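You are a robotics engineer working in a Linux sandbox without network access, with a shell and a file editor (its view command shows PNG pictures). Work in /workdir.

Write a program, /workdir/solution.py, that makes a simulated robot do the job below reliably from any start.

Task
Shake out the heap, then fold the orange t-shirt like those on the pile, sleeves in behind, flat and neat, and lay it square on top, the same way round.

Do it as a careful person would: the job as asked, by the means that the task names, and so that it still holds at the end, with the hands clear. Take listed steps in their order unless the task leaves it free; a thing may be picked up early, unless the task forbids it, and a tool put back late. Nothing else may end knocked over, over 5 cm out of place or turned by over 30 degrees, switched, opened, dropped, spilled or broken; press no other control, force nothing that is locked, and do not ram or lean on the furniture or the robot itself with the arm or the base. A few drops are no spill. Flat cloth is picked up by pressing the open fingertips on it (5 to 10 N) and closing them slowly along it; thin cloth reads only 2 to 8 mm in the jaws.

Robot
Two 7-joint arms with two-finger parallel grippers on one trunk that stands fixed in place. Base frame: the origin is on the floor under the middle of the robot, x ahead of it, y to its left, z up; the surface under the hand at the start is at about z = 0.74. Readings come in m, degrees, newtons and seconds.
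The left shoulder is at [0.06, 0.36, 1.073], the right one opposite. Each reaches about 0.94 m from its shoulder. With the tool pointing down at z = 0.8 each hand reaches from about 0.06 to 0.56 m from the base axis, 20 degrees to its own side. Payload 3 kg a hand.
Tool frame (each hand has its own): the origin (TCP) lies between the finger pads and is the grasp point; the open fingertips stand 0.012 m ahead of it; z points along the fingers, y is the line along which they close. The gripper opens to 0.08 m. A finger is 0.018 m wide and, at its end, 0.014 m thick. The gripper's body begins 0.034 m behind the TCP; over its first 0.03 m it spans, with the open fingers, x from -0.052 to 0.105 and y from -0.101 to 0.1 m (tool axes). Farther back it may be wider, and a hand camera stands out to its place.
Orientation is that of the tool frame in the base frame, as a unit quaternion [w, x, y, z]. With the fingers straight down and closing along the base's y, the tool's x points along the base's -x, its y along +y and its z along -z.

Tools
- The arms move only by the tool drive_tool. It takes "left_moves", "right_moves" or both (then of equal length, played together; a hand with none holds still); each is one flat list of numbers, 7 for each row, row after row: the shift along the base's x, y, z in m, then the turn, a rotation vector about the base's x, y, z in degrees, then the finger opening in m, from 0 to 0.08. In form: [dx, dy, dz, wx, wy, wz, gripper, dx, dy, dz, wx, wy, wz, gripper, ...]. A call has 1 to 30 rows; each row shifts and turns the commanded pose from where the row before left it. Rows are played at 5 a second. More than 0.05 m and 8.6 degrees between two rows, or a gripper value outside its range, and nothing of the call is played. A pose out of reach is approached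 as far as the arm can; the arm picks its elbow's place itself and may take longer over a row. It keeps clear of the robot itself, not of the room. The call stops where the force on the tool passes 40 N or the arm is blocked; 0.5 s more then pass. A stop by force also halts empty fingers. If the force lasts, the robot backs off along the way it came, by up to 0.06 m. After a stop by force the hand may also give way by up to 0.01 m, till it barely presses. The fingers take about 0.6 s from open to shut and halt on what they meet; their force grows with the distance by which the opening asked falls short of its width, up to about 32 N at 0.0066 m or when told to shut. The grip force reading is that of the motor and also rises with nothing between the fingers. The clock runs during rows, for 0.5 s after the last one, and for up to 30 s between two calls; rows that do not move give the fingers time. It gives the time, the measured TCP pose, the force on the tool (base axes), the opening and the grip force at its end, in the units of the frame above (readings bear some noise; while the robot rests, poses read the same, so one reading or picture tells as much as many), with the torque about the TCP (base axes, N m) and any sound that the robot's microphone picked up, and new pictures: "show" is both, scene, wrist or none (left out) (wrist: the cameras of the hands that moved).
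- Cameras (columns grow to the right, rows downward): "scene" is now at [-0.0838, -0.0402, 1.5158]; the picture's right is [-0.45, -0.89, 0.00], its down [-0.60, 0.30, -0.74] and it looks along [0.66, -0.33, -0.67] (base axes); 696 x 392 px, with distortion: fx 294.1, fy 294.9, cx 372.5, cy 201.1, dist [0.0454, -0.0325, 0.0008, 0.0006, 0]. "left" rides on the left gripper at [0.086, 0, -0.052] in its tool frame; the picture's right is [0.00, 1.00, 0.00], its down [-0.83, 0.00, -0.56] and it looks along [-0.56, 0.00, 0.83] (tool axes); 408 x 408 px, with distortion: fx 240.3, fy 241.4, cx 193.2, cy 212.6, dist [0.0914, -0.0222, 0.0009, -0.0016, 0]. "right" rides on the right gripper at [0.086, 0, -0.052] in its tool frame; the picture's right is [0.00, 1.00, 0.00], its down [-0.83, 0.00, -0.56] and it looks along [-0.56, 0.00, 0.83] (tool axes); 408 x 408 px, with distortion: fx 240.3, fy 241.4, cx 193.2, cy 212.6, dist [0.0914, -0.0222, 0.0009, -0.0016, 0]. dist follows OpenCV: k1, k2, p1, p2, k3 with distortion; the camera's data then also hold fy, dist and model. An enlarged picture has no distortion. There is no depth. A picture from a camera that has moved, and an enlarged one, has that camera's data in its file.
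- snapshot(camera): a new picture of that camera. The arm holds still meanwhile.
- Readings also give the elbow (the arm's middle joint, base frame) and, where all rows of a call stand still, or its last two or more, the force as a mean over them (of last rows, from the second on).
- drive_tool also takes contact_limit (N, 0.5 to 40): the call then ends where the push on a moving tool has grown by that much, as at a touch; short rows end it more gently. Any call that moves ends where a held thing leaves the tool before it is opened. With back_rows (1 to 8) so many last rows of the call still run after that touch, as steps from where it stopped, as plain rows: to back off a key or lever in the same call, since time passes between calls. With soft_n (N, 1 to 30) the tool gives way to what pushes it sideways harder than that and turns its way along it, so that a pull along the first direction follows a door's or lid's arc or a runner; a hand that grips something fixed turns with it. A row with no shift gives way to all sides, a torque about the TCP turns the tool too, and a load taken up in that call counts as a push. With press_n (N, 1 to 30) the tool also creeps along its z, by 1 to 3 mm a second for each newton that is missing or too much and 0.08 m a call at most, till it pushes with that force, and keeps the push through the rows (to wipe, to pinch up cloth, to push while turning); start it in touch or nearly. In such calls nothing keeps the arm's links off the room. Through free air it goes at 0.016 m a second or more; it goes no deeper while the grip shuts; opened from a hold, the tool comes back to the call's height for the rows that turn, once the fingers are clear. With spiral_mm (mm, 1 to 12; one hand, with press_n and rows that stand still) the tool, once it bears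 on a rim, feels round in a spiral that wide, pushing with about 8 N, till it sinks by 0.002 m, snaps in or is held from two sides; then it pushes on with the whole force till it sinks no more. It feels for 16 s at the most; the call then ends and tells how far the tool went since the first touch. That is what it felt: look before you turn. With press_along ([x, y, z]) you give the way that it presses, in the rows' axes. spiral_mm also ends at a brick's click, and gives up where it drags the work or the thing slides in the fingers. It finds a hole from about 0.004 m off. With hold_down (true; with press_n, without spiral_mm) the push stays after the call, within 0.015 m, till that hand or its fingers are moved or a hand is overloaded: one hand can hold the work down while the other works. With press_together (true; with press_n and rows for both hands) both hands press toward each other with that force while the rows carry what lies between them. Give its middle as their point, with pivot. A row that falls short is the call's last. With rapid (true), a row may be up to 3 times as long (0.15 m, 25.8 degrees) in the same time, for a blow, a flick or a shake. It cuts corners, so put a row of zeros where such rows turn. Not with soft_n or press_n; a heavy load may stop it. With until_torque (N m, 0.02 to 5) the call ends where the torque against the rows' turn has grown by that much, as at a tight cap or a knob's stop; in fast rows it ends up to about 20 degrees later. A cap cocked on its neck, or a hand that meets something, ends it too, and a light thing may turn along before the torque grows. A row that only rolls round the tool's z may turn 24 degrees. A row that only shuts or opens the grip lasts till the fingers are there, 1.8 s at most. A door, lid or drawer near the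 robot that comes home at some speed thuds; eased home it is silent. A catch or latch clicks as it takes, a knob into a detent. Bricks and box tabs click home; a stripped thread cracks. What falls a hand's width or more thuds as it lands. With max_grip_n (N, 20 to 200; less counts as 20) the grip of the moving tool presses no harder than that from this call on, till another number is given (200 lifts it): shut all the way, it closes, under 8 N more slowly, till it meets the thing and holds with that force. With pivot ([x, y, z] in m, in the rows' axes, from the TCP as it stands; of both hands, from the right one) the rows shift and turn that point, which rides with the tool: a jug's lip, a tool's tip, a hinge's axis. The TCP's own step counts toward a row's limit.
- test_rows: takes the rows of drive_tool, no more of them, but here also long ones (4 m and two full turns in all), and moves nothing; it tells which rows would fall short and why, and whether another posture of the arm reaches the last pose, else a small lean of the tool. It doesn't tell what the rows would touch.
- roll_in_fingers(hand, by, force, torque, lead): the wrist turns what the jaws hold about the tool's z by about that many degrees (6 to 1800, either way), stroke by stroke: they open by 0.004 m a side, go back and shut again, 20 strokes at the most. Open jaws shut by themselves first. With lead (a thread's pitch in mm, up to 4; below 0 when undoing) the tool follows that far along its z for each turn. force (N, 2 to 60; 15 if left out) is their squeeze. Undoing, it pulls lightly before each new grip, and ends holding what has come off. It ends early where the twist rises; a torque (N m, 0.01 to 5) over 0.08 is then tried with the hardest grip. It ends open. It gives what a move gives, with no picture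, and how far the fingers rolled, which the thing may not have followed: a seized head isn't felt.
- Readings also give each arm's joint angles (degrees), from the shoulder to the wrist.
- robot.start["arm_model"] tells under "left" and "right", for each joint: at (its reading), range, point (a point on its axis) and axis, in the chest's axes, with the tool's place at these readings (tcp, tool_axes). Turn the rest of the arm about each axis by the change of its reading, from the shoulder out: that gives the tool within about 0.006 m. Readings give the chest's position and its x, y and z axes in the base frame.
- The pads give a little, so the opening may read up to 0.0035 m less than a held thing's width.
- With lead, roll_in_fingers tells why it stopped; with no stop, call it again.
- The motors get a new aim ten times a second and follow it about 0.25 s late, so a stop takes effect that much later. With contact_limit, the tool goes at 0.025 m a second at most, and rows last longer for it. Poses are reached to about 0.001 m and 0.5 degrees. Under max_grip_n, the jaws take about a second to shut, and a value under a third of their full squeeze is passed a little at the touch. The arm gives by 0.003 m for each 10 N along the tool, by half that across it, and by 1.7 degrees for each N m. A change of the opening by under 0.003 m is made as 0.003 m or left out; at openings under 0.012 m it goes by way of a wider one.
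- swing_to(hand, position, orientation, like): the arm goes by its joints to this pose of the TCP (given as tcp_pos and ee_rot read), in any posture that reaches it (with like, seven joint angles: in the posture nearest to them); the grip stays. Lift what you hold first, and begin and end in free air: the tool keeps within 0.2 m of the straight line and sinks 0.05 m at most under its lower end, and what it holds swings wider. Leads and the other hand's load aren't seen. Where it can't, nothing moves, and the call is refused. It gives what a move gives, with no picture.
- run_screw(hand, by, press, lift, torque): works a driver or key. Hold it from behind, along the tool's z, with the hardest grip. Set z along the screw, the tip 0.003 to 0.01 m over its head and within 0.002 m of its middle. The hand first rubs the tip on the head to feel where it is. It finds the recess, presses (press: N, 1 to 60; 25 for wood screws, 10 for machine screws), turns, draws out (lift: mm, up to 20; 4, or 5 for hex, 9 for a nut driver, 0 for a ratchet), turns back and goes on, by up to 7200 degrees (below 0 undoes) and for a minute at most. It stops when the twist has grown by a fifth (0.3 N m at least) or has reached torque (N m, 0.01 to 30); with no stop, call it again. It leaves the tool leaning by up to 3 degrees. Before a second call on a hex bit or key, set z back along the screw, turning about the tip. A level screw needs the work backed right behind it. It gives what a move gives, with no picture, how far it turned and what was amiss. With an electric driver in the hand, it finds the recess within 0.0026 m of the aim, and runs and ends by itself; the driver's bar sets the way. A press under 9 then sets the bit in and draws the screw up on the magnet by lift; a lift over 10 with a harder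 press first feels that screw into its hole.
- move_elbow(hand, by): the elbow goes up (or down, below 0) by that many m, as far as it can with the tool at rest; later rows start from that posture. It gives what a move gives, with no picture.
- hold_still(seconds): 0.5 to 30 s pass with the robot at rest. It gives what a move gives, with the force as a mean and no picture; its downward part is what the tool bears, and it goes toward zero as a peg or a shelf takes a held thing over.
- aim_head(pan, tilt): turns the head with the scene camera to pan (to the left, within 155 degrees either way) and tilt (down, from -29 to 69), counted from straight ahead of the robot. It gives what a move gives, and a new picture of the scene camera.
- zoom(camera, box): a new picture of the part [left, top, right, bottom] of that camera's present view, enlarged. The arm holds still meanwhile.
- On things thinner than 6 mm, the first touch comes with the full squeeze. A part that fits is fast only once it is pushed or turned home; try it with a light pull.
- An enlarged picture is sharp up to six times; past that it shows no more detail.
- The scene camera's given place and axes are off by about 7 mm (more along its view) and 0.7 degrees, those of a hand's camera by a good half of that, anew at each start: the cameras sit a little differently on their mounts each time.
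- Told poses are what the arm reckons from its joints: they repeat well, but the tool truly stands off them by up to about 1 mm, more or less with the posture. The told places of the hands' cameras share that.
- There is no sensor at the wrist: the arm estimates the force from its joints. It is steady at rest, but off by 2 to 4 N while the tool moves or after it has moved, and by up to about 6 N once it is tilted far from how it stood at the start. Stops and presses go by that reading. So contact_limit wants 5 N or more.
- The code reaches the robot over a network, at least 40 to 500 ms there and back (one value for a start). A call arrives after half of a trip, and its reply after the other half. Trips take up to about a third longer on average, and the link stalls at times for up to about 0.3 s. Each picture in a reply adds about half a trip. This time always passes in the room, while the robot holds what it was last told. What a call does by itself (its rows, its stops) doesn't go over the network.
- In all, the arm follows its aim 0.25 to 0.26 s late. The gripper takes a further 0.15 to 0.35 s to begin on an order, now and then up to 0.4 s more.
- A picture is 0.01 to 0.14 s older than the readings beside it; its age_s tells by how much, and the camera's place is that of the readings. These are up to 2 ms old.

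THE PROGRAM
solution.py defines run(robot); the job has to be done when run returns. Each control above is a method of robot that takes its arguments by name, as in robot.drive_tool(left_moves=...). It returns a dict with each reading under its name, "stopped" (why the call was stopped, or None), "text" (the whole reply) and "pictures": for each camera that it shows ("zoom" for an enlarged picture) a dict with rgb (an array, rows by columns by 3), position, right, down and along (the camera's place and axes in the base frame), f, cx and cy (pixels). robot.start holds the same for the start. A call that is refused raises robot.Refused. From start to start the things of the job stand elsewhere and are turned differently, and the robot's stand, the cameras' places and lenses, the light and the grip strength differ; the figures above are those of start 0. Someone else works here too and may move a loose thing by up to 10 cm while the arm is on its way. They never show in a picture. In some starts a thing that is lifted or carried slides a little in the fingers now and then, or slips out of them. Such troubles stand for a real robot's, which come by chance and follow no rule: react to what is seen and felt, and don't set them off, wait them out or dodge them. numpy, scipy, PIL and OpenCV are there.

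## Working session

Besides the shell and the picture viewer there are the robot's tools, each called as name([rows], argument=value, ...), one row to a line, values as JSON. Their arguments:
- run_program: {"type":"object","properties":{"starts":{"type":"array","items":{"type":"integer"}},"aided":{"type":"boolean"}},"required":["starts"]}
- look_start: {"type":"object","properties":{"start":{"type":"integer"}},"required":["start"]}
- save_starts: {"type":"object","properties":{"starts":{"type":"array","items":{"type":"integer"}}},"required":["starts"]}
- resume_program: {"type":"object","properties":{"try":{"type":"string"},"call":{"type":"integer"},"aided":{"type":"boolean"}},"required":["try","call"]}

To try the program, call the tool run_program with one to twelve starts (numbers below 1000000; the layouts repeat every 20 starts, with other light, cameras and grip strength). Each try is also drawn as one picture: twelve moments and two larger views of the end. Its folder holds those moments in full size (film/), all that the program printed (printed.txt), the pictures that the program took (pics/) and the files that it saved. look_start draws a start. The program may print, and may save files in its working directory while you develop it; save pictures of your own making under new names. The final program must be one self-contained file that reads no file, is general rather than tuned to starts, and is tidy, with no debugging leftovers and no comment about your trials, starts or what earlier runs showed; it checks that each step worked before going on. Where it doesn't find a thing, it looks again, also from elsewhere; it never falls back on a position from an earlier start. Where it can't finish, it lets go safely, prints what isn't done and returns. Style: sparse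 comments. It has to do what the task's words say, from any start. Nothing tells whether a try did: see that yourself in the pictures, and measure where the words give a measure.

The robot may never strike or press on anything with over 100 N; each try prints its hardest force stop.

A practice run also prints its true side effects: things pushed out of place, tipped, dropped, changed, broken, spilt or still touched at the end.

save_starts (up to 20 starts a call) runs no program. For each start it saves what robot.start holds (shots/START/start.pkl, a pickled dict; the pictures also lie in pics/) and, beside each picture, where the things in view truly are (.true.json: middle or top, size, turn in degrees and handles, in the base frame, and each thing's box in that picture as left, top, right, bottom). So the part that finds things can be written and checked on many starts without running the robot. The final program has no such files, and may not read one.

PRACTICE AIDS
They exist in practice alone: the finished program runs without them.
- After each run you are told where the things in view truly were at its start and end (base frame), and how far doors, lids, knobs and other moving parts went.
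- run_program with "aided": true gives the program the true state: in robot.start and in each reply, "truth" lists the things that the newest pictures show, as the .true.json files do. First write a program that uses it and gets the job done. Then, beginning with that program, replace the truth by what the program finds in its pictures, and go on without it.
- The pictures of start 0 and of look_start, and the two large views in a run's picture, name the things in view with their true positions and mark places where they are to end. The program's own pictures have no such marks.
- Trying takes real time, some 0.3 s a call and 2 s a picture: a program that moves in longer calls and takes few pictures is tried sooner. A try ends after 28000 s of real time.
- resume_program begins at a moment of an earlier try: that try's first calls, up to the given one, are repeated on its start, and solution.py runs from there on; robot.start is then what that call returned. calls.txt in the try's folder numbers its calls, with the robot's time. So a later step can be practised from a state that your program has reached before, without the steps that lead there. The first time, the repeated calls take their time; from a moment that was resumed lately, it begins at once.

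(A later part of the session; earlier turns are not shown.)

```bash
cd /workdir; cat dev/shirt.py dev/devtools.py dev/mk.sh; cat dev/e3.py
```

```text
# ------------------------------------------------------------------ shirt

# The flat shirt: u across it from its middle, v down it from the collar's top, in m.
TOP_EDGE = np.array([(0.0, 0.017), (0.035, 0.014), (0.06, 0.008), (0.0785, 0.0), (0.092, 0.012), (0.14, 0.036), (0.212, 0.063)])
PRINT_V = 0.245
HEM_CORNER = vec(0.245, 0.69)
FOLD_U = 0.14


class Frame:
    """The shirt's own axes on the table; angle is the heading from the collar to the hem."""

    def __init__(self, origin, angle):
        self.origin, self.angle = origin, angle
        self.basis = np.array([toward(angle + 90), toward(angle)])

    def point(self, u, v):
        return self.origin + vec(u, v) @ self.basis

    def local(self, xy):
        return (xy - self.origin) @ self.basis.T


def edge_distance(sheet, mask):
    """A function that tells how far points lie outside the mask."""
    m = mask.astype(np.uint8)
    field = cv2.distanceTransform(1 - m, cv2.DIST_L2, 5) - cv2.distanceTransform(m, cv2.DIST_L2, 5)
    field = cv2.GaussianBlur(field, (0, 0), 0.8) * sheet.res

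    def distance(xy):
        px = sheet.pixel(np.concatenate([xy, np.full(xy.shape[:-1] + (1,), sheet.origin[2])], -1))
        return map_coordinates(field, [px[..., 1], px[..., 0]], order=1, mode='nearest')
    return distance


def find_collar(sheet, mask, reach):
    """Fits the neckline and shoulders to the mask's outline: frame, half the neck's extra width, misfit."""
    u = np.arange(-reach, reach + 1e-6, 0.004)
    v = np.interp(abs(u), *TOP_EDGE.T)
    weight = np.where(abs(u) < 0.11, 1.0, 0.4)
    distance = edge_distance(sheet, mask)
    rim = sheet.point(outline(mask))[:, :2]

    def gaps(x):
        frame = Frame(x[:2], x[2] * 500)
        return weight * distance(frame.origin + np.stack([u + x[3] * np.clip(u / 0.0785, -1, 1), v], 1) @ frame.basis)

    guesses = []
    for i in range(0, len(rim), 2):
        ahead = np.roll(rim, -i, 0)[:130]
        other = ahead[np.argmin(abs(np.linalg.norm(ahead - rim[i], axis=1) - 0.157))]
        guesses += [vec(*(rim[i] + other) / 2, (heading(other - rim[i]) + turn) / 500, 0) for turn in (-90, 90)]
    inside = [x for x in guesses if distance(Frame(x[:2], x[2] * 500).point(0, 0.1)[None])[0] < -0.05]
    fits = [least_squares(lambda x: np.append(gaps(x), 0.5 * x[3]), x, loss='soft_l1', f_scale=0.002, diff_step=None, x_scale=0.01)
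            for x in sorted(inside, key=lambda x: np.mean(abs(gaps(x))))[:6]]
    if not fits:
        return None, 0.0, 1.0
    best = min(fits, key=lambda f: f.cost)
    return Frame(best.x[:2], best.x[2] * 500), best.x[3], float(np.mean(abs(best.fun)))
import pickle as _pickle
_COUNT = [0]


def log(*a):
    with open('log.txt', 'a') as f:
        print(*a, file=f)


def note(b, name):
    s = b.state
    t = [o for o in s.get('truth', []) if o['name'] == 'orange t-shirt']
    log(f"[{s['time']}] {name}: " + ' '.join(f"{h[0]} {b.pos(h).round(3).tolist()} o={s[h + '_opening']}" for h in HANDS))
    log('      joints', [round(v) for v in s['left_joint angles']], [round(v) for v in s['right_joint angles']], 'force', s['left_force'], s['right_force'])
    if t:
        log('      truth', t[0]['own_corners'], 'neck', t[0]['neck'], 'open', t[0]['lies_open'], 'top', t[0]['top_z'])


def truth(b):
    return [o for o in b.state['truth'] if o['name'] == 'orange t-shirt'][0]


def save(name, im, marks=()):
    _COUNT[0] += 1
    im = np.ascontiguousarray(im[..., ::-1]).copy() if im.ndim == 3 else im.astype(np.uint8) * 255
    for m in marks:
        cv2.circle(im, (int(round(m[0])), int(round(m[1]))), 4, (0, 255, 0), 1)
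    cv2.imwrite(f'v{_COUNT[0]:02d}_{name}.png', im)


def dump(name, thing):
    with open(f'd{_COUNT[0]:02d}_{name}.pkl', 'wb') as f:
        _pickle.dump(thing, f)


def layout(robot):
    known = {(0.626, 0.276): 0, (0.63, 0.231): 1, (0.671, 0.183): 2, (0.632, 0.175): 3, (0.622, 0.307): 4, (0.536, 0.215): 5, (0.63, 0.29): 6, (0.502, 0.202): 7, (0.643, 0.211): 8, (0.667, 0.194): 9, (0.549, 0.239): 10, (0.501, 0.201): 11, (0.651, 0.236): 12, (0.626, 0.188): 13, (0.643, 0.265): 14, (0.526, 0.224): 15, (0.532, 0.154): 16, (0.536, 0.258): 17, (0.594, 0.209): 18, (0.623, 0.243): 19}
    p = vec(*robot.start['left_tcp_pos'][:2])
    return known[min(known, key=lambda k: norm(vec(*k) - p))]
#!/bin/bash
cd /workdir; cat dev/lib.py dev/shirt.py dev/devtools.py "$@" > solution.py; python3 -m py_compile solution.py


class Job:
    def __init__(self, robot):
        self.b = Body(robot)
        self.z = 0.74
        self.span = 0.6

    # looking

    def parked(self, h):
        return dict(p=vec(0.45, SIDE[h] * 0.58, self.z + 0.33), spin=0.0, tilt=np.zeros(2), grip=OPEN)

    def park(self, *hands):
        b = self.b
        b.move({h: [dict(p=at(b.pos(h), max(b.pos(h)[2], self.z + 0.16))), self.parked(h)] for h in hands})

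    def look_table(self):
        b = self.b
        b.aim(0, 45)
        return b.zoom([vec(x, y, self.z) for x in (0.3, 1.0) for y in (-0.48, 0.6)])

    def survey(self):
        b, z = self.b, self.z
        views = [(h, b.robot.start['pictures'][h]) for h in HANDS]
        for stops in ({'left': (0.52, 0.2, -75), 'right': (0.72, -0.3, 100)}, {'left': (0.6, 0.62, -90), 'right': (0.55, -0.2, 60)}):
            b.move({h: [dict(p=vec(x, y, z + 0.3), spin=s)] for h, (x, y, s) in stops.items()})
            views += [(h, b.snap(h)) for h in HANDS]
        b.move({h: [self.parked(h)] for h in HANDS})
        head = self.look_table()
        b.errors, self.z = calibrate(head, views, z)
        self.sheet = table_sheet(self.z)
        self.xy = self.sheet.grid[..., :2]
        head = remounted(head, b.errors['scene'])
        dump('survey', dict(head=head, views=[(h, remounted(p, b.errors[h])) for h, p in views], z=self.z, truth=b.state.get('truth')))
        im, seen = self.sheet.paint(head)
        X, Y = self.xy[..., 0], self.xy[..., 1]
        self.wood = np.median(redness(im)[seen & (X > 0.4) & (X < 1.0) & (Y > -0.35) & (Y < 0.6)])
        heap, pile = sorted(blobs(fill(self.orange(im, seen)), 2000)[:2], key=lambda k: Y[k].mean())
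        self.pile = grow(pile, 4)
        self.pile_y = Y[pile].min()
        self.edge_y = -0.38
        save('start', im)
        return heap

    def orange(self, im, seen):
        return (redness(im) > self.wood + 0.18) & seen

    def shirt(self, name):
        """The shirt on the table beside the pile, and its print."""
        pic = self.look_table()
        im, seen = self.sheet.paint(pic)
        orange = self.orange(im, seen) & ~self.pile
        found = blobs(fill(orange), 300)
        if not found:
            raise Retry('no shirt in sight')
        self.im = im
        dump(name, dict(pic=pic, wood=self.wood, z=self.z, pile=self.pile, state={k: v for k, v in self.b.state.items() if k != 'pictures'}))
        return found[0], found[0] & ~orange

    def show(self, name, *points):
        save(name, self.im, [self.sheet.pixel(at(p, self.z)) for p in points])
        note(self.b, name)

    def tip_of(self, mask, tip):
        xy = self.xy[mask]
        d = np.linalg.norm(xy - tip, axis=1)
        return xy[d < 0.03].mean(0), heading(xy[d < 0.06].mean(0) - tip)

    # handling

    def pinch(self, targets, width=0.05, clear=0.008):
        b = self.b
        for attempt in range(2):
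            b.move({h: [dict(p=at(p, max(self.z + 0.1, min(b.pos(h)[2], self.z + 0.18))), spin=s, tilt=np.zeros(2), grip=width),
                        dict(p=at(p, self.z + TIP + clear))] for h, (p, s) in targets.items()})
            b.play({h: [[0] * 6 + [w] for w in [width, *np.linspace(width, 0, 6)]] for h in targets}, press_n=7)
            note(b, 'pinched')
            b.move({h: [dict(p=b.pos(h) + 0.03 * UP)] for h in targets})
            targets = {h: t for h, t in targets.items() if not b.holds(h)}
            if not targets:
                return
        raise Retry('the pinch caught nothing')

    def let_go(self, hands, away=(0, 0), opening=0.035):
        b = self.b
        b.move({h: [dict(grip=opening), {}, dict(p=b.pos(h) + at(away, 0.06))] for h in hands}, step=0.025)

    def check_hold(self, *hands):
        if not all(self.b.holds(h) for h in hands):
            note(self.b, 'lost')
            raise Retry('the shirt slipped out')

    def shake(self, hands, size=0.09):
        rows = [[0, 0, dz, 0, 0, 0, 0] for dz in [-size, size] * 2] + [[0] * 7] * 2
        self.b.play({h: rows for h in hands}, rapid=True)
        self.check_hold(*hands)

    def pair(self, x, y, height, tilt=0.0):
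        """Both hands side by side, the shirt spanned between them."""
        return {h: dict(p=vec(x, y + SIDE[h] * self.span / 2, self.z + height), spin=-SIDE[h] * 90.0, tilt=vec(tilt, 0)) for h in HANDS}

    def carry(self, *stops, step=0.047):
        self.b.move({h: [s[h] for s in stops] for h in HANDS}, step=step)
        self.check_hold(*HANDS)

    def stretch(self, span, longest, x=0.6, y=-0.06, height=0.64):
        b = self.b
        self.span = span
        lift = {h: dict(p=at(b.pos(h), max(b.pos(h)[2], self.z + 0.25))) for h in HANDS}
        self.carry(lift, self.pair(x, y, height))
        b.aim(0, 28)
        sheet = Sheet(vec(x, y + 0.5, self.z + height + 0.06), -UP, vec(0, -1, 0), (0.7, 1.0), 0.002)
        for k in range(4):
            if k == 1:
                self.shake(HANDS)
            im, seen = sheet.paint(b.zoom(sheet.point([[40, 0], [460, 0], [40, 350], [460, 350]])))
            w = int(self.span * 0.3 / sheet.res)
            sag = max(0.0, np.argmax(self.orange(im, seen)[:, 250 - w:250 + w], 0).max() * sheet.res - 0.06)
            note(b, f'stretch {self.span:.3f} sag {sag:.3f}')
            if k and (sag < 0.03 or k == 3 or self.span >= longest):
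                break
            if sag >= 0.03:
                self.span = min(longest, np.hypot(self.span, 2.25 * sag) + 0.004)
                self.carry(self.pair(x, y, height), step=0.015)
        save('held', im)

    def lay(self, way, x, y, depth, low):
        """Drags the hanging shirt onto the table, away from the robot (way 1) or toward it (-1)."""
        first = np.clip(x - way * depth, 0.4, 0.78)
        self.carry(self.pair(first, y, depth + 0.1))
        self.carry(self.pair(first, y, depth + 0.02), self.pair(x, y, low, -way * 10), step=0.035)

    # steps

    def take_heap(self, heap):
        b = self.b
        middle = self.xy[heap].mean(0)
        b.move({'right': [dict(p=at(middle + vec(-0.05, 0), self.z + 0.36), spin=0.0, tilt=vec(-12, 0))]})
        im, seen = self.sheet.paint(b.snap('right'))
        red = redness(im)
        ring = seen & grow(heap, 40) & ~grow(heap, 15) & (self.xy[..., 1] > self.edge_y + 0.02)
        wrist = fill(red > np.median(red[ring]) + 0.18)
        foot = blobs(heap & (wrist | ~seen), 300)[0]
        pts = self.xy[foot]
        tip = pts[np.argmax(np.linalg.norm(pts - pts.mean(0), axis=1))]
        p, spin = self.tip_of(foot, tip)
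        self.im = im
        self.show('heap', tip, p, pts.mean(0))
        self.pinch({'right': (p, b.spin_near('right', p, spin, 180))})

    def take_tail(self):
        b = self.b
        spot, way = vec(0.47, 0.03), toward(-48)
        b.move({'right': [dict(p=at((b.pos('right')[:2] + spot) / 2, max(b.pos('right')[2], self.z + 0.45)), spin=45.0, tilt=np.zeros(2)), dict(p=at(spot, self.z + 0.86))],
                'left': [{}, self.parked('left')]})
        self.shake(['right'])
        b.move({'right': [{}] * 5})
        for drag, height in ((0.33, 0.57), (0.42, 0.47), (0.48, 0.37)):
            hand = spot + drag * way
            b.move({'right': [dict(p=at(hand, self.z + height))]}, step=0.035)
            self.check_hold('right')
            mask, _ = self.shirt('tail')
            pts = self.xy[mask]
            pts = pts[(pts - hand) @ way < -0.15]
            pts = pts[pts[:, 0] < hand[0]]
            if len(pts) > 300:
                break
        else:
            raise Retry('no end of the shirt lies on the table')
        tip = pts[np.argmax(np.linalg.norm(pts - hand, axis=1))]
        p, spin = self.tip_of(mask, tip)
        self.show('tail', tip, p)
        self.pinch({'left': (p, b.spin_near('left', p, spin, 180))})
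        return np.hypot(height, norm(p - hand))

    def unfold(self, heap):
        """Leaves the shirt face up on the table, spanned from a hem corner (left hand) to the opposite sleeve."""
        b = self.b
        self.take_heap(heap)
        for attempt in range(3):
            self.stretch(self.take_tail(), 0.8)
            for way in (-1, 1):
                self.lay(way, 0.59 + 0.21 * way, self.pile_y + 0.13 - self.span / 2, 0.43, 0.075)
                mask, dark = self.shirt('diagonal')
                frame, wider, misfit = find_collar(self.sheet, mask, 0.2)
                uv = frame.local(self.xy[dark])
                uv = uv[(abs(uv[:, 0]) < 0.15) & (abs(uv[:, 1] - PRINT_V) < 0.1)]
                hem = frame.local(b.pos('left')[:2])
                log('collar', frame.origin.round(3), round(frame.angle), round(wider, 4), round(misfit, 4), 'print', len(uv), uv.mean(0).round(3) if len(uv) else None, 'hem', hem.round(3))
                self.show('diagonal', frame.origin)
                if misfit < 0.0035 and len(uv) > 600 and abs(uv[:, 0].mean()) < 0.035 and norm(abs(hem) - HEM_CORNER) < 0.13:
                    return way, np.sign(hem[0])
                if way < 0:
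                    self.carry(self.pair(0.5, -0.06, 0.35), self.pair(0.55, -0.06, 0.6))
                    self.shake(HANDS)
            pts = self.xy[mask & (self.xy[..., 1] > self.edge_y + 0.03)]
            p, spin = self.tip_of(mask, pts[np.argmin(pts[:, 0])])
            self.let_go(['right'])
            self.pinch({'right': (p, b.spin_near('right', p, spin, 180))})
            self.let_go(['left'])
        raise Retry('the shirt did not come open')

    def take_shoulder(self, side):
        b = self.b
        self.let_go(['right'], (0, -0.04), 0.06)
        b.move({'right': [dict(p=vec(b.pos('right')[0], -0.55, self.z + 0.2))]})
        mask, _ = self.shirt('shoulder')
        frame, wider, misfit = find_collar(self.sheet, mask, 0.2)
        p = frame.point(side * (FOLD_U + wider), 0.036 + self.P['inset'])
        log('collar', frame.origin.round(3), round(frame.angle), round(wider, 4), round(misfit, 4))
        self.show('shoulder', frame.origin, p)
        self.pinch({'right': (p, b.spin_near('right', p, frame.angle))}, self.P['width'])

    def take_hem(self, way):
        b = self.b
        self.stretch(0.6, 0.67)
        x = 0.59 + 0.17 * way
        self.lay(way, x, self.pile_y - 0.085 - self.span / 2, 0.47, 0.022)
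        corner = b.pos('left')[:2]
        self.let_go(['left'], (0.02 * way, 0))
        b.move({'left': [dict(p=vec(x, 0.4, self.z + 0.22))]})
        mask, _ = self.shirt('hem')
        rim = self.sheet.point(outline(mask))[:, :2]
        along = (corner[0] - rim[:, 0]) * way
        near = (along > 0.04) & (along < 0.16) & (rim[:, 1] > corner[1] - 0.1)
        slope, offset = np.polyfit(rim[near, 0], rim[near, 1], 1)
        hem = unit(vec(1, slope)) * -way
        inward = toward(heading(vec(1, slope)) - 90)
        p = vec(corner[0], offset + slope * corner[0]) + 0.085 * hem + self.P['inset'] * inward
        self.show('hem', corner, p)
        self.pinch({'left': (p, b.spin_near('left', p, heading(inward)))}, self.P['width'])
        return norm(p - b.pos('right')[:2])

    def drape(self, way, span):
        b = self.b
        self.stretch(span - 0.02, 0.64)
        y = self.edge_y + 0.065 + self.span / 2
        fold, crest = 0.555 - way * 0.14, 0.555 + way * 0.14
        turn = 0.28 + self.P['turn']
        for attempt in range(2):
            self.carry(self.pair(fold + way * 0.27, y, 0.58), self.pair(fold + way * 0.27, y, 0.54))
            bulge = self.P['bulge']
            last = self.pair(crest, y, 0.03, -way * 15)
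            last['left']['p'] += 0.039 * UP
            self.carry(self.pair(fold - way * 0.03, y, turn), self.pair(fold + way * (0.14 + bulge), y, 0.15 + bulge, -way * 10), last, step=0.025)
            mask, _ = self.shirt('draped')
            widths = []
            for s in np.arange(-0.25, 0.16, 0.05):
                xs = self.xy[mask & (abs(self.xy[..., 1] - s) < 0.004)][:, 0]
                widths.append((xs.min().round(3), xs.max().round(3)) if len(xs) else (0, 0))
            widths = np.array(widths)
            log('draped', turn, widths.T.tolist(), np.diff(widths).T.round(3).tolist())
            self.show('draped')
            error = np.median(np.diff(widths)[1:7]) - 0.28
            if abs(error) < 0.012 or attempt:
                break
            turn -= error
            self.carry(self.pair(0.555, y, 0.3), self.pair(0.555, y, 0.62))
            self.shake(HANDS, 0.06)
        self.let_go(HANDS, (way * 0.02, 0))
        self.park(*HANDS)

    def take_middle(self):
        b = self.b
        mask, _ = self.shirt('strip')
        frame, wider, misfit = find_collar(self.sheet, mask, 0.12)
        log('collar', frame.origin.round(3), round(frame.angle), round(wider, 4), round(misfit, 4))
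        ys = np.arange(frame.origin[1] + 0.1, frame.origin[1] + 0.42, 0.01)
        edges = np.array([[f(self.xy[mask & (abs(self.xy[..., 1] - s) < 0.002)][:, 0]) for f in (np.min, np.max)] for s in ys])
        line = np.polyfit(ys, edges.mean(1), 1)
        down = unit(vec(line[0], 1))
        middle = vec(np.polyval(line, frame.origin[1]), frame.origin[1]) + 0.365 * down
        half = np.diff(edges[abs(ys - middle[1]) < 0.03]).mean() / 2
        self.gap = 2 * (half - self.P['edge'])
        angle = heading(down) - 90
        targets = {h: (middle + SIDE[h] * self.gap / 2 * toward(angle), angle - (180 if h == 'left' else 0)) for h in HANDS}
        log('strip', middle.round(3), round(angle, 1), 'width', round(2 * half, 3), 'collar off', round(frame.origin[0] - np.polyval(line, frame.origin[1]), 3))
        self.show('strip', frame.origin, *[t[0] for t in targets.values()])
        b.move({h: [dict(p=at(p + (vec(0.03, 0.12) if h == 'left' else vec(0, -0.1)), self.z + 0.16), spin=s)] for h, (p, s) in targets.items()})
        self.pinch(targets, self.P['width2'], 0.014)
        return middle, angle

    def abreast(self, middle, angle, height, tilt=0.0):
        """The hands on a line through middle; angle is the heading from the right hand to the left."""
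        return {h: dict(p=at(middle + SIDE[h] * self.gap / 2 * toward(angle), self.z + height), spin=angle - (180.0 if h == 'left' else 0.0),
                        tilt=tilt * toward(angle - 90)) for h in HANDS}

    def place(self, middle, angle):
        b = self.b
        pile = max((o for o in b.state['truth'] if o['name'].startswith('folded')), key=lambda o: o['centre'][2])
        centre, yaw, top = vec(*pile['centre'][:2]), pile['yaw'] + 90, 0.039
        ahead = toward(yaw)
        up = middle + vec(0, -self.P['shift'])
        self.carry(self.abreast(up, angle, 0.4), step=0.03)
        note(b, 'lifted')
        reach = next(s for s in np.arange(0.19, -0.2, -0.005) if b.lean('right', self.abreast(centre + s * ahead, yaw + 90, top + 0.39)['right']['p']) <= self.P['lean'])
        stroke = self.P['stroke']
        start = centre + (reach - stroke) * ahead
        front = self.abreast(centre + reach * ahead, yaw + 90, top + 0.39)
        tilt = b.lean('right', front['right']['p']) * toward(b.bearing('right', front['right']['p']))
        log('reach', reach, 'tilt', tilt)

        def station(s, height, share):
            stop = self.abreast(centre + s * ahead, yaw + 90, top + height, 18)
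            stop['right']['tilt'] = share * tilt + (1 - share) * stop['right']['tilt']
            return stop

        turning = [self.abreast(up + (start - up) * t * t, angle + (yaw + 90 - angle) * min(1, 1.3 * t), 0.4 + 0.03 * t) for t in (0.25, 0.5, 0.75)]
        self.carry(*turning, station(reach - stroke, 0.39, 1), step=0.035)
        b.aim(20, 35)
        pic = b.zoom([at(start + d * toward(yaw + 90), self.z + h) for d in (-0.3, 0.3) for h in (-0.05, 0.5)])
        save('package', pic['rgb'])
        note(b, 'package')
        end = -0.172
        stops = [station(reach - stroke / 2, 0.39, 1), station(reach, 0.39, 1), station(reach, 0.39, 1),
                 station(reach - 0.015, 0.255, 0.6), station(max(end, reach - 0.05), 0.12, 0.2)]
        b.dash({h: [s[h] for s in stops] for h in HANDS})
        note(b, 'flung')
        save('flung', b.snap('scene')['rgb'])
        self.carry(station(end + 0.01, 0.05, 0), station(end, 0.028, 0), step=0.02)
        note(b, 'placed')
        self.let_go(HANDS, -0.04 * ahead, 0.04)
        b.move({'left': [dict(p=vec(0.4, 0.7, self.z + 0.3), spin=0.0, tilt=np.zeros(2))], 'right': [self.parked('right')]})
        self.final(centre, yaw, 'final')
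        return centre, yaw

    def final(self, centre, yaw, name):
        b = self.b
        b.aim(30, 45)
        sheet = Sheet(at(centre + 0.3 * toward(yaw) + 0.25 * toward(yaw + 90), self.z + 0.055), at(-toward(yaw), 0), at(-toward(yaw + 90), 0), (0.6, 0.5), 0.001)
        pic = b.zoom(sheet.point([[0, 0], [500, 0], [0, 600], [500, 600]]))
        im = sheet.paint(pic)[0].copy()
        cv2.rectangle(im, (250 - 143, 300 - 186), (250 + 143, 300 + 186), (0, 255, 255), 1)
        save(name, im, sheet.pixel(truth(b)['own_corners']))
        dump(name, dict(pic=pic, wood=self.wood, z=self.z, truth=b.state['truth']))
        note(b, name)
        log(truth(b))


def run(robot):
    job = Job(robot)
    n = layout(robot)
    job.P = P = dict(inset=0.022, width=0.05, width2=0.05, edge=0.028, turn=0.0, bulge=0.02, shift=0.12, lean=50, stroke=0.18)
    P.update({0: {}, 1: dict(bulge=0.0, shift=0.0), 3: dict(bulge=0.04, lean=40), 4: dict(width=0.035, width2=0.035), 6: dict(stroke=0.24), 8: dict(width2=0.07, stroke=0.22),
              2: {}, 5: dict(bulge=0.0, shift=0.0, stroke=0.14), 7: dict(bulge=0.04, width=0.035), 10: dict(width2=0.035), 11: dict(edge=0.035), 14: dict(lean=40, stroke=0.24)}.get(n, {}))
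    log(n, P)
    try:
        heap = job.survey()
        way, side = job.unfold(heap)
        job.take_shoulder(side)
        span = job.take_hem(-way)
        job.drape(-way, span)
        job.place(*job.take_middle())
    except Exception:
        import traceback
        log(traceback.format_exc())
```

View /workdir/start0/pics/000_scene.png

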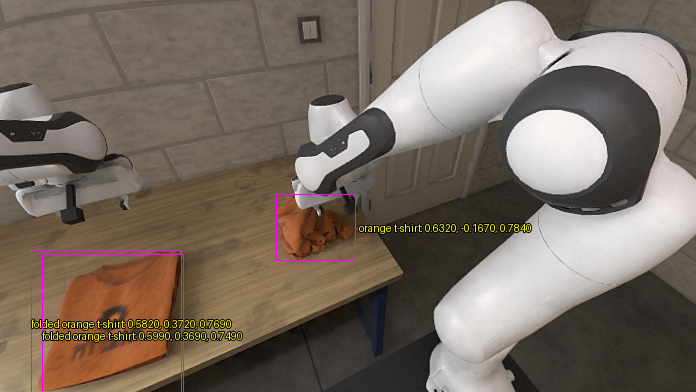

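```bash
cd /workdir; ls runs/008_start1 runs/008_start1/film; cat runs/008_start1/log.txt | cut -c1-260 | tail -40; cat dev/sheet.py dev/brief.py
```

```text
runs/008_start1:
calls.txt
d00_survey.pkl
d02_tail.pkl
d04_diagonal.pkl
d05_shoulder.pkl
d07_hem.pkl
d09_draped.pkl
d10_strip.pkl
d14_final.pkl
film
film.png
log.txt
pics
printed.txt
solution.py
v01_start.png
v02_heap.png
v03_tail.png
v04_held.png
v05_diagonal.png
v06_shoulder.png
v07_held.png
v08_hem.png
v09_held.png
v10_draped.png
v11_strip.png
v12_package.png
v13_flung.png
v14_final.png

runs/008_start1/film:
00_0s.png
01_20s.png
02_47s.png
03_75s.png
04_90s.png
05_103s.png
06_118s.png
07_135s.png
08_160s.png
09_195s.png
10_223s.png
11_241s.png
[165.4] stretch 0.617 sag 0.042: l [0.599, 0.249, 1.38] o=0.0038 r [0.599, -0.368, 1.379] o=0.0036
      joints [47, -1, -35, 76, 0, 95, -78] [-17, -2, 15, 76, 0, 97, -91] force [-0.2, -0.8, -1.2] [-0.8, 0.2, -0.3]
      truth [[0.621, 0.26, 1.231], [0.611, 0.281, 1.079], [0.6, -0.229, 0.891], [0.615, -0.299, 1.176]] neck [0.602, -0.387, 1.243] open 0.11 top 1.385
[167.2] stretch 0.628 sag 0.016: l [0.6, 0.254, 1.378] o=0.0038 r [0.6, -0.375, 1.379] o=0.0036
      joints [47, 0, -36, 75, 0, 96, -79] [-17, -1, 15, 76, 0, 97, -92] force [0.0, -2.2, -0.4] [0.6, 1.1, 1.0]
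      truth [[0.618, 0.257, 1.23], [0.608, 0.28, 1.077], [0.595, -0.228, 0.895], [0.616, -0.297, 1.178]] neck [0.603, -0.39, 1.245] open 0.1 top 1.386
draped 0.28 [[0.446, 0.444, 0.444, 0.446, 0.442, 0.444, 0.446, 0.444, 0.444], [0.728, 0.726, 0.726, 0.73, 0.736, 0.74, 0.744, 0.75, 0.754]] [[0.282, 0.282, 0.282, 0.284, 0.294, 0.296, 0.298, 0.306, 0.31]]
[180.2] draped: l [0.696, 0.314, 0.809] o=0.0038 r [0.695, -0.315, 0.769] o=0.0036
      joints [29, 49, -31, 91, 26, 64, -101] [-9, 49, 15, 91, -13, 57, -79] force [-2.5, -2.3, 1.2] [-0.4, 0.1, -0.8]
      truth [[0.569, 0.311, 0.781], [0.484, 0.325, 0.781], [0.65, -0.169, 0.741], [0.51, -0.237, 0.75]] neck [0.577, -0.327, 0.742] open 0.51 top 0.812
collar [ 0.577 -0.347] 85 0.0027 0.0024
strip [0.586 0.018] -0.4 width 0.282 collar off -0.006
[188.1] strip: l [0.449, 0.58, 1.07] o=0.0796 r [0.451, -0.58, 1.069] o=0.08
      joints [28, -29, -52, 136, -25, 64, -9] [-28, -17, -1, 137, -1, 60, -29] force [-1.8, -1.3, 0.2] [-2.4, -0.2, 0.0]
      truth [[0.571, 0.304, 0.781], [0.487, 0.323, 0.781], [0.649, -0.17, 0.741], [0.51, -0.238, 0.75]] neck [0.577, -0.327, 0.742] open 0.52 top 0.81
  stopped: stopped in row 6 (left hand): the held thing left the tool; the commanded pose is now the measured one
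[202.6] pinched: l [0.7, 0.016, 0.757] o=0.0104 r [0.473, 0.02, 0.758] o=0.0058
      joints [4, 63, 33, 77, -38, 51, -134] [16, 38, 24, 121, -33, 27, 66] force [-1.3, -0.6, 2.9] [0.4, 0.4, 3.6]
      truth [[0.578, 0.291, 0.781], [0.496, 0.315, 0.781], [0.652, -0.156, 0.741], [0.516, -0.231, 0.75]] neck [0.588, -0.316, 0.742] open 0.5 top 0.81
[210.8] pinched: l [0.7, 0.017, 0.786] o=0.004 r [0.474, 0.02, 0.757] o=0.005
      joints [3, 60, 34, 78, -37, 53, -134] [17, 38, 23, 121, -32, 26, 65] force [-1.6, -1.3, -0.9] [-0.5, 1.4, 8.3]
      truth [[0.578, 0.29, 0.781], [0.495, 0.311, 0.781], [0.652, -0.153, 0.741], [0.513, -0.222, 0.75]] neck [0.582, -0.309, 0.742] open 0.48 top 0.809
  short left [0.699 0.017 1.139] [0.6987 0.0171 1.1193] [-18.2, 65.2, 93.6, 71.6, -70.9, 93.7, -124.5]
[216.5] lifted: l [0.699, 0.017, 1.119] o=0.004 r [0.472, 0.019, 1.129] o=0.005
      joints [-18, 65, 94, 72, -71, 94, -124] [4, 0, 38, 110, 0, 70, 44] force [-0.4, -1.2, -1.5] [-1.8, 1.4, -1.9]
      truth [[0.728, 0.03, 0.787], [0.439, 0.061, 0.813], [0.534, 0.036, 0.874], [0.634, 0.021, 0.794]] neck [0.562, -0.007, 0.778] open 0.1 top 1.139
reach 0.09499999999999992 tilt [35.46652617 34.88822182]
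[223.3] package: l [0.532, 0.492, 1.168] o=0.0038 r [0.489, 0.271, 1.168] o=0.0048
      joints [-102, 80, 123, 126, -67, 93, -70] [27, 21, 31, 98, -49, 21, 12] force [-0.4, -2.5, -0.6] [-1.0, -0.9, -0.3]
      truth [[0.537, 0.535, 0.837], [0.463, 0.281, 0.862], [0.5, 0.354, 0.93], [0.526, 0.449, 0.84]] neck [0.55, 0.352, 0.83] open 0.09 top 1.187
[226.4] flung: l [0.66, 0.468, 0.899] o=0.0038 r [0.616, 0.246, 0.9] o=0.0046
      joints [-86, 84, 87, 120, -94, 68, -66] [34, 57, 24, 64, -44, 50, -8] force [-0.9, -1.3, -0.6] [0.8, -0.2, -1.0]
      truth [[0.833, 0.485, 0.748], [0.754, 0.239, 0.752], [0.778, 0.301, 0.778], [0.84, 0.391, 0.741]] neck [0.876, 0.301, 0.742] open 0.25 top 0.908
[230.7] placed: l [0.447, 0.508, 0.806] o=0.0042 r [0.404, 0.286, 0.805] o=0.0048
      joints [-122, 78, 72, 151, -106, 54, -70] [48, 54, 23, 81, -47, 52, 13] force [1.4, -2.0, 2.4] [0.3, 0.1, 3.3]
      truth [[0.718, 0.515, 0.771], [0.677, 0.226, 0.781], [0.655, 0.328, 0.794], [0.749, 0.421, 0.78]] neck [0.755, 0.324, 0.781] open 0.33 top 0.814
[239.8] final: l [0.4, 0.7, 1.039] o=0.0402 r [0.45, -0.579, 1.07] o=0.0796
      joints [-136, 57, 106, 130, -55, 80, -5] [-12, -18, -17, 137, -6, 60, -25] force [-1.2, -3.0, -0.2] [-0.7, -0.8, 0.6]
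      truth [[0.718, 0.515, 0.77], [0.677, 0.226, 0.781], [0.655, 0.328, 0.793], [0.749, 0.421, 0.78]] neck [0.755, 0.324, 0.781] open 0.33 top 0.816
{'name': 'orange t-shirt', 'centre': [0.586, 0.377, 0.79], 'corners': [[0.393, 0.263, 0.801], [0.693, 0.178, 0.782], [0.753, 0.545, 0.749], [0.443, 0.515, 0.8]], 'top_z': 0.816, 'own_corners': [[0.718, 0.515, 0.77], [0.677, 0.226, 0.781], [0.655, 0.328, 0.793]
import sys, glob
from PIL import Image, ImageDraw
# usage: sheet.py out cols width files...
out,cols,w=sys.argv[1],int(sys.argv[2]),int(sys.argv[3])
fs=[f for g in sys.argv[4:] for f in sorted(glob.glob(g))]
ims=[Image.open(f).convert('RGB') for f in fs]
ims=[i.resize((w,int(i.height*w/i.width)),Image.LANCZOS) for i in ims]
rows=[ims[i:i+cols] for i in range(0,len(ims),cols)]
W=Image.new('RGB',(w*cols,sum(max(i.height for i in r) for r in rows)))
y=0;k=0
for r in rows:
    for j,i in enumerate(r):
        W.paste(i,(j*w,y)); ImageDraw.Draw(W).text((j*w+2,y+2),fs[k].replace('runs/','').replace('/pics','').replace('.png',''),fill=(255,255,0)); k+=1
    y+=max(i.height for i in r)
W.save(out)
import sys,re
# usage: brief.py log [from-name] [t]
L=open(sys.argv[1]).read().split('\n'); on=len(sys.argv)<3 or sys.argv[2]=='-'
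for i,l in enumerate(L):
    if not on and re.search(r'\] '+sys.argv[2],l): on=True
    if not on: continue
    if l.startswith('['):
        j=re.findall(r'\[[^\]]*\]',L[i+1]); print(l.replace(', ',','),j[0].replace(' ',''),j[1].replace(' ',''))
        if len(sys.argv)>3 and L[i+2].startswith('      truth'): print('    ',L[i+2].strip().replace(', ',','))
    elif not l.startswith('      '): print(l[:150])
```

```bash
cd /workdir; python3 dev/sheet.py pics/t.png 3 520 runs/008_start1/v11_strip.png runs/008_start1/v12_package.png runs/008_start1/v14_final.png runs/008_start6/v*_strip.png runs/008_start6/v*_package.png runs/008_start6/v*_final.png; tail -30 runs/008_start1/calls.txt | cut -c1-200
```

```text
66 165.4 s drive_tool
67 165.8 s zoom
68 167.2 s drive_tool
69 167.7 s zoom
70 169.8 s drive_tool
71 176.9 s drive_tool
72 178.4 s drive_tool
73 180.2 s aim_head
74 180.8 s zoom
75 183.7 s drive_tool
76 188.1 s drive_tool
77 188.5 s zoom
78 195.3 s drive_tool
79 199.3 s drive_tool
80 202.6 s drive_tool
81 204.4 s drive_tool
82 206.2 s drive_tool
83 210.8 s drive_tool
84 212.2 s drive_tool
85 216.5 s drive_tool
86 221.6 s drive_tool
87 223.3 s aim_head
88 224.2 s zoom
89 226.4 s drive_tool
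90 227.0 s snapshot
91 230.7 s drive_tool
92 233.1 s drive_tool
93 238.1 s drive_tool
94 239.8 s aim_head
95 240.4 s zoom
```

View /workdir/pics/t.png

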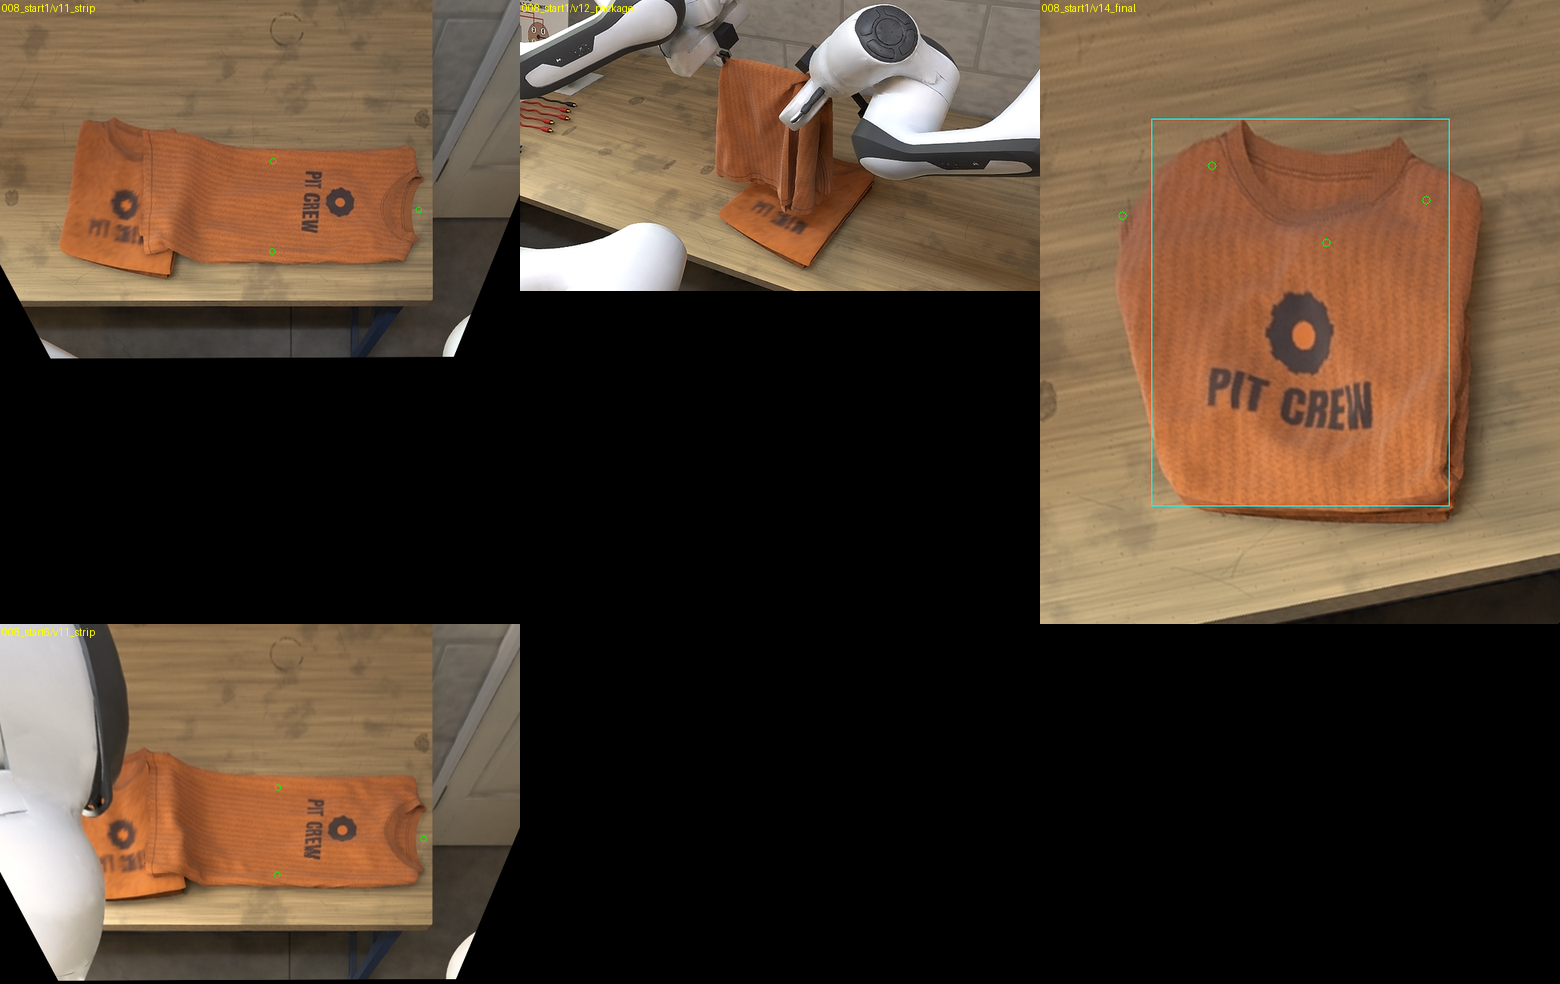

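```bash
cd /workdir; for s in 0 1 3 4 6 7 8 10 11 14; do echo "== $s"; python3 dev/brief.py runs/008_start$s/log.txt strip t | grep -v "^collar" | cut -c1-200 | sed -n '3,12p' | grep -E "pinched|lifted|stopped|truth" | head -7; done; cat runs/008_start1/printed.txt | head; grep -n calibration runs/008_start1/log.txt runs/008_start6/log.txt runs/008_start0/log.txt
```

```text
== 0
[171.8] pinched: l [0.698,0.029,0.756] o=0.0038 r [0.476,0.035,0.757] o=0.0048 [-3,66,42,78,-49,54,-130] [17,40,24,118,-34,28,68]
     truth [[0.522,0.274,0.781],[0.453,0.35,0.792],[0.637,-0.116,0.741],[0.512,-0.23,0.744]] neck [0.561,-0.291,0.742] open 0.48 top 0.801
[176.2] lifted: l [0.697,-0.057,1.042] o=0.0035 r [0.476,-0.058,1.057] o=0.0047 [-9,73,91,68,-79,89,-121] [-3,-6,39,126,4,59,34]
     truth [[0.628,-0.008,0.741],[0.447,0.041,0.75],[0.488,-0.047,0.833],[0.601,-0.047,0.741]] neck [0.544,-0.152,0.742] open 0.16 top 1.065
     truth [[0.459,0.466,0.84],[0.452,0.278,0.837],[0.471,0.313,0.961],[0.472,0.459,0.831]] neck [0.471,0.334,0.843] open 0.09 top 1.187
== 1
  stopped: stopped in row 6 (left hand): the held thing left the tool; the commanded pose is now the measured one
[202.6] pinched: l [0.7,0.016,0.757] o=0.0104 r [0.473,0.02,0.758] o=0.0058 [4,63,33,77,-38,51,-134] [16,38,24,121,-33,27,66]
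     truth [[0.578,0.291,0.781],[0.496,0.315,0.781],[0.652,-0.156,0.741],[0.516,-0.231,0.75]] neck [0.588,-0.316,0.742] open 0.5 top 0.81
[210.8] pinched: l [0.7,0.017,0.786] o=0.004 r [0.474,0.02,0.757] o=0.005 [3,60,34,78,-37,53,-134] [17,38,23,121,-32,26,65]
     truth [[0.578,0.29,0.781],[0.495,0.311,0.781],[0.652,-0.153,0.741],[0.513,-0.222,0.75]] neck [0.582,-0.309,0.742] open 0.48 top 0.809
[216.5] lifted: l [0.699,0.017,1.119] o=0.004 r [0.472,0.019,1.129] o=0.005 [-18,65,94,72,-71,94,-124] [4,0,38,110,0,70,44]
     truth [[0.728,0.03,0.787],[0.439,0.061,0.813],[0.534,0.036,0.874],[0.634,0.021,0.794]] neck [0.562,-0.007,0.778] open 0.1 top 1.139
== 3
  stopped: stopped in row 5 (right hand): the held thing left the tool; the commanded pose is now the measured one
[172.2] pinched: l [0.703,0.017,0.757] o=0.0185 r [0.468,0.024,0.758] o=0.0195 [164,-95,-99,73,-92,80,-124] [13,40,27,120,-37,29,70]
     truth [[0.557,0.286,0.781],[0.449,0.34,0.781],[0.626,-0.142,0.741],[0.515,-0.235,0.746]] neck [0.562,-0.311,0.742] open 0.51 top 0.808
[174.5] lifted: l [0.704,0.013,0.801] o=0.0031 r [0.47,0.014,0.815] o=0.0065 [164,-97,-90,74,-97,88,-123] [8,31,33,124,-32,33,66]
     truth [[0.556,0.276,0.781],[0.449,0.322,0.781],[0.626,-0.134,0.741],[0.515,-0.226,0.746]] neck [0.561,-0.303,0.742] open 0.49 top 0.822
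== 4
[162.4] pinched: l [0.701,0.021,0.756] o=0.0024 r [0.474,0.028,0.756] o=0.0 [1,65,37,77,-43,52,-133] [17,39,24,119,-33,28,67]
     truth [[0.576,0.279,0.783],[0.45,0.343,0.784],[0.642,-0.137,0.741],[0.515,-0.242,0.756]] neck [0.553,-0.313,0.742] open 0.51 top 0.811
[170.1] pinched: l [0.7,0.021,0.782] o=0.0024 r [0.474,0.027,0.757] o=0.0024 [0,62,38,78,-42,55,-134] [18,39,23,120,-32,28,66]
     truth [[0.576,0.279,0.783],[0.451,0.342,0.786],[0.642,-0.135,0.741],[0.515,-0.239,0.756]] neck [0.552,-0.31,0.742] open 0.5 top 0.811
[175.0] lifted: l [0.7,-0.086,1.098] o=0.0024 r [0.473,-0.083,1.111] o=0.0024 [-10,72,95,71,-84,82,-118] [-1,-12,33,124,7,66,30]
     truth [[0.693,-0.085,0.765],[0.531,-0.014,0.774],[0.444,-0.053,0.833],[0.718,-0.1,0.748]] neck [0.545,-0.135,0.742] open 0.12 top 1.111
== 6
  stopped: stopped in row 3 (left hand): the arm was blocked (arm near the other arm); the commanded pose is now the measured one
[186.6] pinched: l [0.714,0.089,0.88] o=0.0 r [0.474,-0.059,0.889] o=0.0 [-136,-44,153,88,23,54,-171] [-6,15,41,134,-17,36,49]
     truth [[0.589,0.305,0.781],[0.494,0.316,0.781],[0.652,-0.19,0.741],[0.51,-0.234,0.747]] neck [0.562,-0.337,0.742] open 0.51 top 0.808
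[192.9] pinched: l [0.703,0.048,0.9] o=0.0 r [0.473,-0.036,0.914] o=0.0 [-137,-42,158,85,17,56,-164] [-6,13,43,132,-14,39,49]
     truth [[0.589,0.305,0.781],[0.494,0.316,0.781],[0.652,-0.19,0.741],[0.51,-0.234,0.747]] neck [0.562,-0.337,0.742] open 0.51 top 0.808
== 7
[182.2] pinched: l [0.699,0.012,0.759] o=0.0067 r [0.469,0.016,0.757] o=0.0032 [164,-98,-96,74,-96,82,-122] [8,41,31,121,-42,30,72]
     truth [[0.587,0.287,0.788],[0.503,0.254,0.781],[0.639,-0.164,0.741],[0.519,-0.221,0.745]] neck [0.565,-0.32,0.742] open 0.48 top 0.833
[184.6] lifted: l [0.698,0.007,0.805] o=0.0034 r [0.469,0.006,0.81] o=0.0032 [164,-99,-88,75,-99,89,-122] [3,33,37,125,-36,33,68]
     truth [[0.592,0.278,0.79],[0.502,0.253,0.781],[0.64,-0.161,0.741],[0.52,-0.219,0.745]] neck [0.566,-0.318,0.742] open 0.48 top 0.831
== 8
  stopped: stopped in row 3 (left hand): the arm was blocked (arm near the other arm); the commanded pose is now the measured one
[175.1] pinched: l [0.72,0.094,0.889] o=0.0 r [0.473,-0.05,0.89] o=0.0 [-137,-44,153,86,23,55,-172] [-64,-66,95,128,73,71,-7]
     truth [[0.554,0.288,0.781],[0.467,0.321,0.781],[0.634,-0.159,0.741],[0.509,-0.24,0.752]] neck [0.557,-0.331,0.742] open 0.52 top 0.803
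  stopped: stopped in row 2 (left hand): the arm was blocked (arm near the other arm); the commanded pose is now the measured one
[181.7] pinched: l [0.719,0.089,0.9] o=0.0 r [0.473,-0.046,0.903] o=0.0 [-136,-43,152,85,22,57,-170] [-64,-64,94,128,71,72,-6]
     truth [[0.554,0.288,0.781],[0.467,0.321,0.781],[0.634,-0.159,0.741],[0.509,-0.24,0.752]] neck [0.557,-0.331,0.742] open 0.52 top 0.803
== 10
  stopped: stopped in row 3 (left hand): the arm was blocked (arm near the other arm); the commanded pose is now the measured one
[174.9] pinched: l [0.718,0.107,0.894] o=0.0 r [0.469,-0.059,0.89] o=0.0 [-134,-43,149,88,25,55,-173] [-67,-43,103,132,56,53,-1]
     truth [[0.563,0.295,0.781],[0.489,0.321,0.781],[0.616,-0.174,0.741],[0.507,-0.247,0.753]] neck [0.578,-0.331,0.742] open 0.52 top 0.804
[180.9] pinched: l [0.706,0.055,0.916] o=0.0 r [0.469,-0.027,0.913] o=0.0 [-138,-40,158,85,16,57,-164] [-65,-44,102,127,54,57,4]
     truth [[0.563,0.295,0.781],[0.489,0.321,0.781],[0.616,-0.174,0.741],[0.507,-0.247,0.753]] neck [0.578,-0.331,0.742] open 0.52 top 0.804
== 11
[158.3] pinched: l [0.683,-0.008,0.869] o=0.0 r [0.477,-0.008,0.846] o=0.0 [164,-92,-88,78,-93,92,-118] [-68,-68,102,122,77,69,-4]
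     truth [[0.582,0.294,0.781],[0.512,0.241,0.754],[0.638,-0.193,0.741],[0.518,-0.233,0.758]] neck [0.57,-0.359,0.742] open 0.49 top 0.802
[163.7] pinched: l [0.684,-0.007,0.87] o=0.0 r [0.477,-0.009,0.821] o=0.0 [163,-91,-89,78,-91,90,-118] [-69,-69,105,121,79,67,-5]
     truth [[0.582,0.294,0.781],[0.512,0.241,0.754],[0.638,-0.193,0.741],[0.518,-0.233,0.758]] neck [0.57,-0.359,0.742] open 0.49 top 0.802
== 14
[152.0] pinched: l [0.692,0.008,0.757] o=0.0034 r [0.463,0.01,0.757] o=0.0056 [8,61,28,78,-34,48,-134] [101,58,-56,120,72,47,-2]
     truth [[0.584,0.291,0.785],[0.463,0.307,0.781],[0.622,-0.172,0.741],[0.508,-0.205,0.748]] neck [0.57,-0.32,0.742] open 0.49 top 0.81
[157.8] lifted: l [0.693,-0.114,1.139] o=0.0031 r [0.462,-0.109,1.13] o=0.005 [-8,68,94,70,-83,77,-115] [133,42,-117,123,37,81,3]
     truth [[0.694,-0.113,0.809],[0.445,-0.092,0.803],[0.505,-0.09,0.87],[0.677,-0.124,0.819]] neck [0.583,-0.139,0.784] open 0.11 top 1.139
     truth [[0.366,0.469,0.834],[0.371,0.226,0.849],[0.358,0.279,0.918],[0.371,0.445,0.846]] neck [0.388,0.334,0.824] open 0.1 top 1.179
     truth [[0.747,0.478,0.768],[0.737,0.224,0.774],[0.688,0.291,0.795],[0.748,0.451,0.785]] neck [0.777,0.357,0.743] open 0.25 top 0.904
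runs/008_start1/log.txt:2:calibration [163, 32, 117, 127, 181, 186] 0.3 0.7391 {'scene': [0.0015, -0.0048, -0.0069, -0.0029, -0.0135, 0.0035], 'left': [-0.003, 0.0017, -0.0008, -0.0068, 0.0043, 0.0006], 'right': [0.0027, 0.0028, -0.0026, -0.0007, 0.0025, -0.0001]}
runs/008_start6/log.txt:2:calibration [161, 45, 127, 81, 173, 205] 0.28 0.7402 {'scene': [-0.0049, 0.0064, -0.0019, 0.0122, 0.0009, -0.0038], 'left': [0.0004, 0.0002, 0.0053, -0.0028, -0.0018, -0.0028], 'right': [-0.002, 0.0007, -0.0064, -0.0102, 0.0072, -0.0032]}
runs/008_start0/log.txt:2:calibration [138, 50, 120, 62, 179, 199] 0.5 0.7404 {'scene': [0.0026, -0.0122, 0.0046, -0.0036, 0.0087, -0.0097], 'left': [0.0018, -0.0019, -0.003, -0.0079, 0.0022, -0.0038], 'right': [0.0007, 0.0018, -0.0035, 0.0042, -0.0021, -0.0084]}
```

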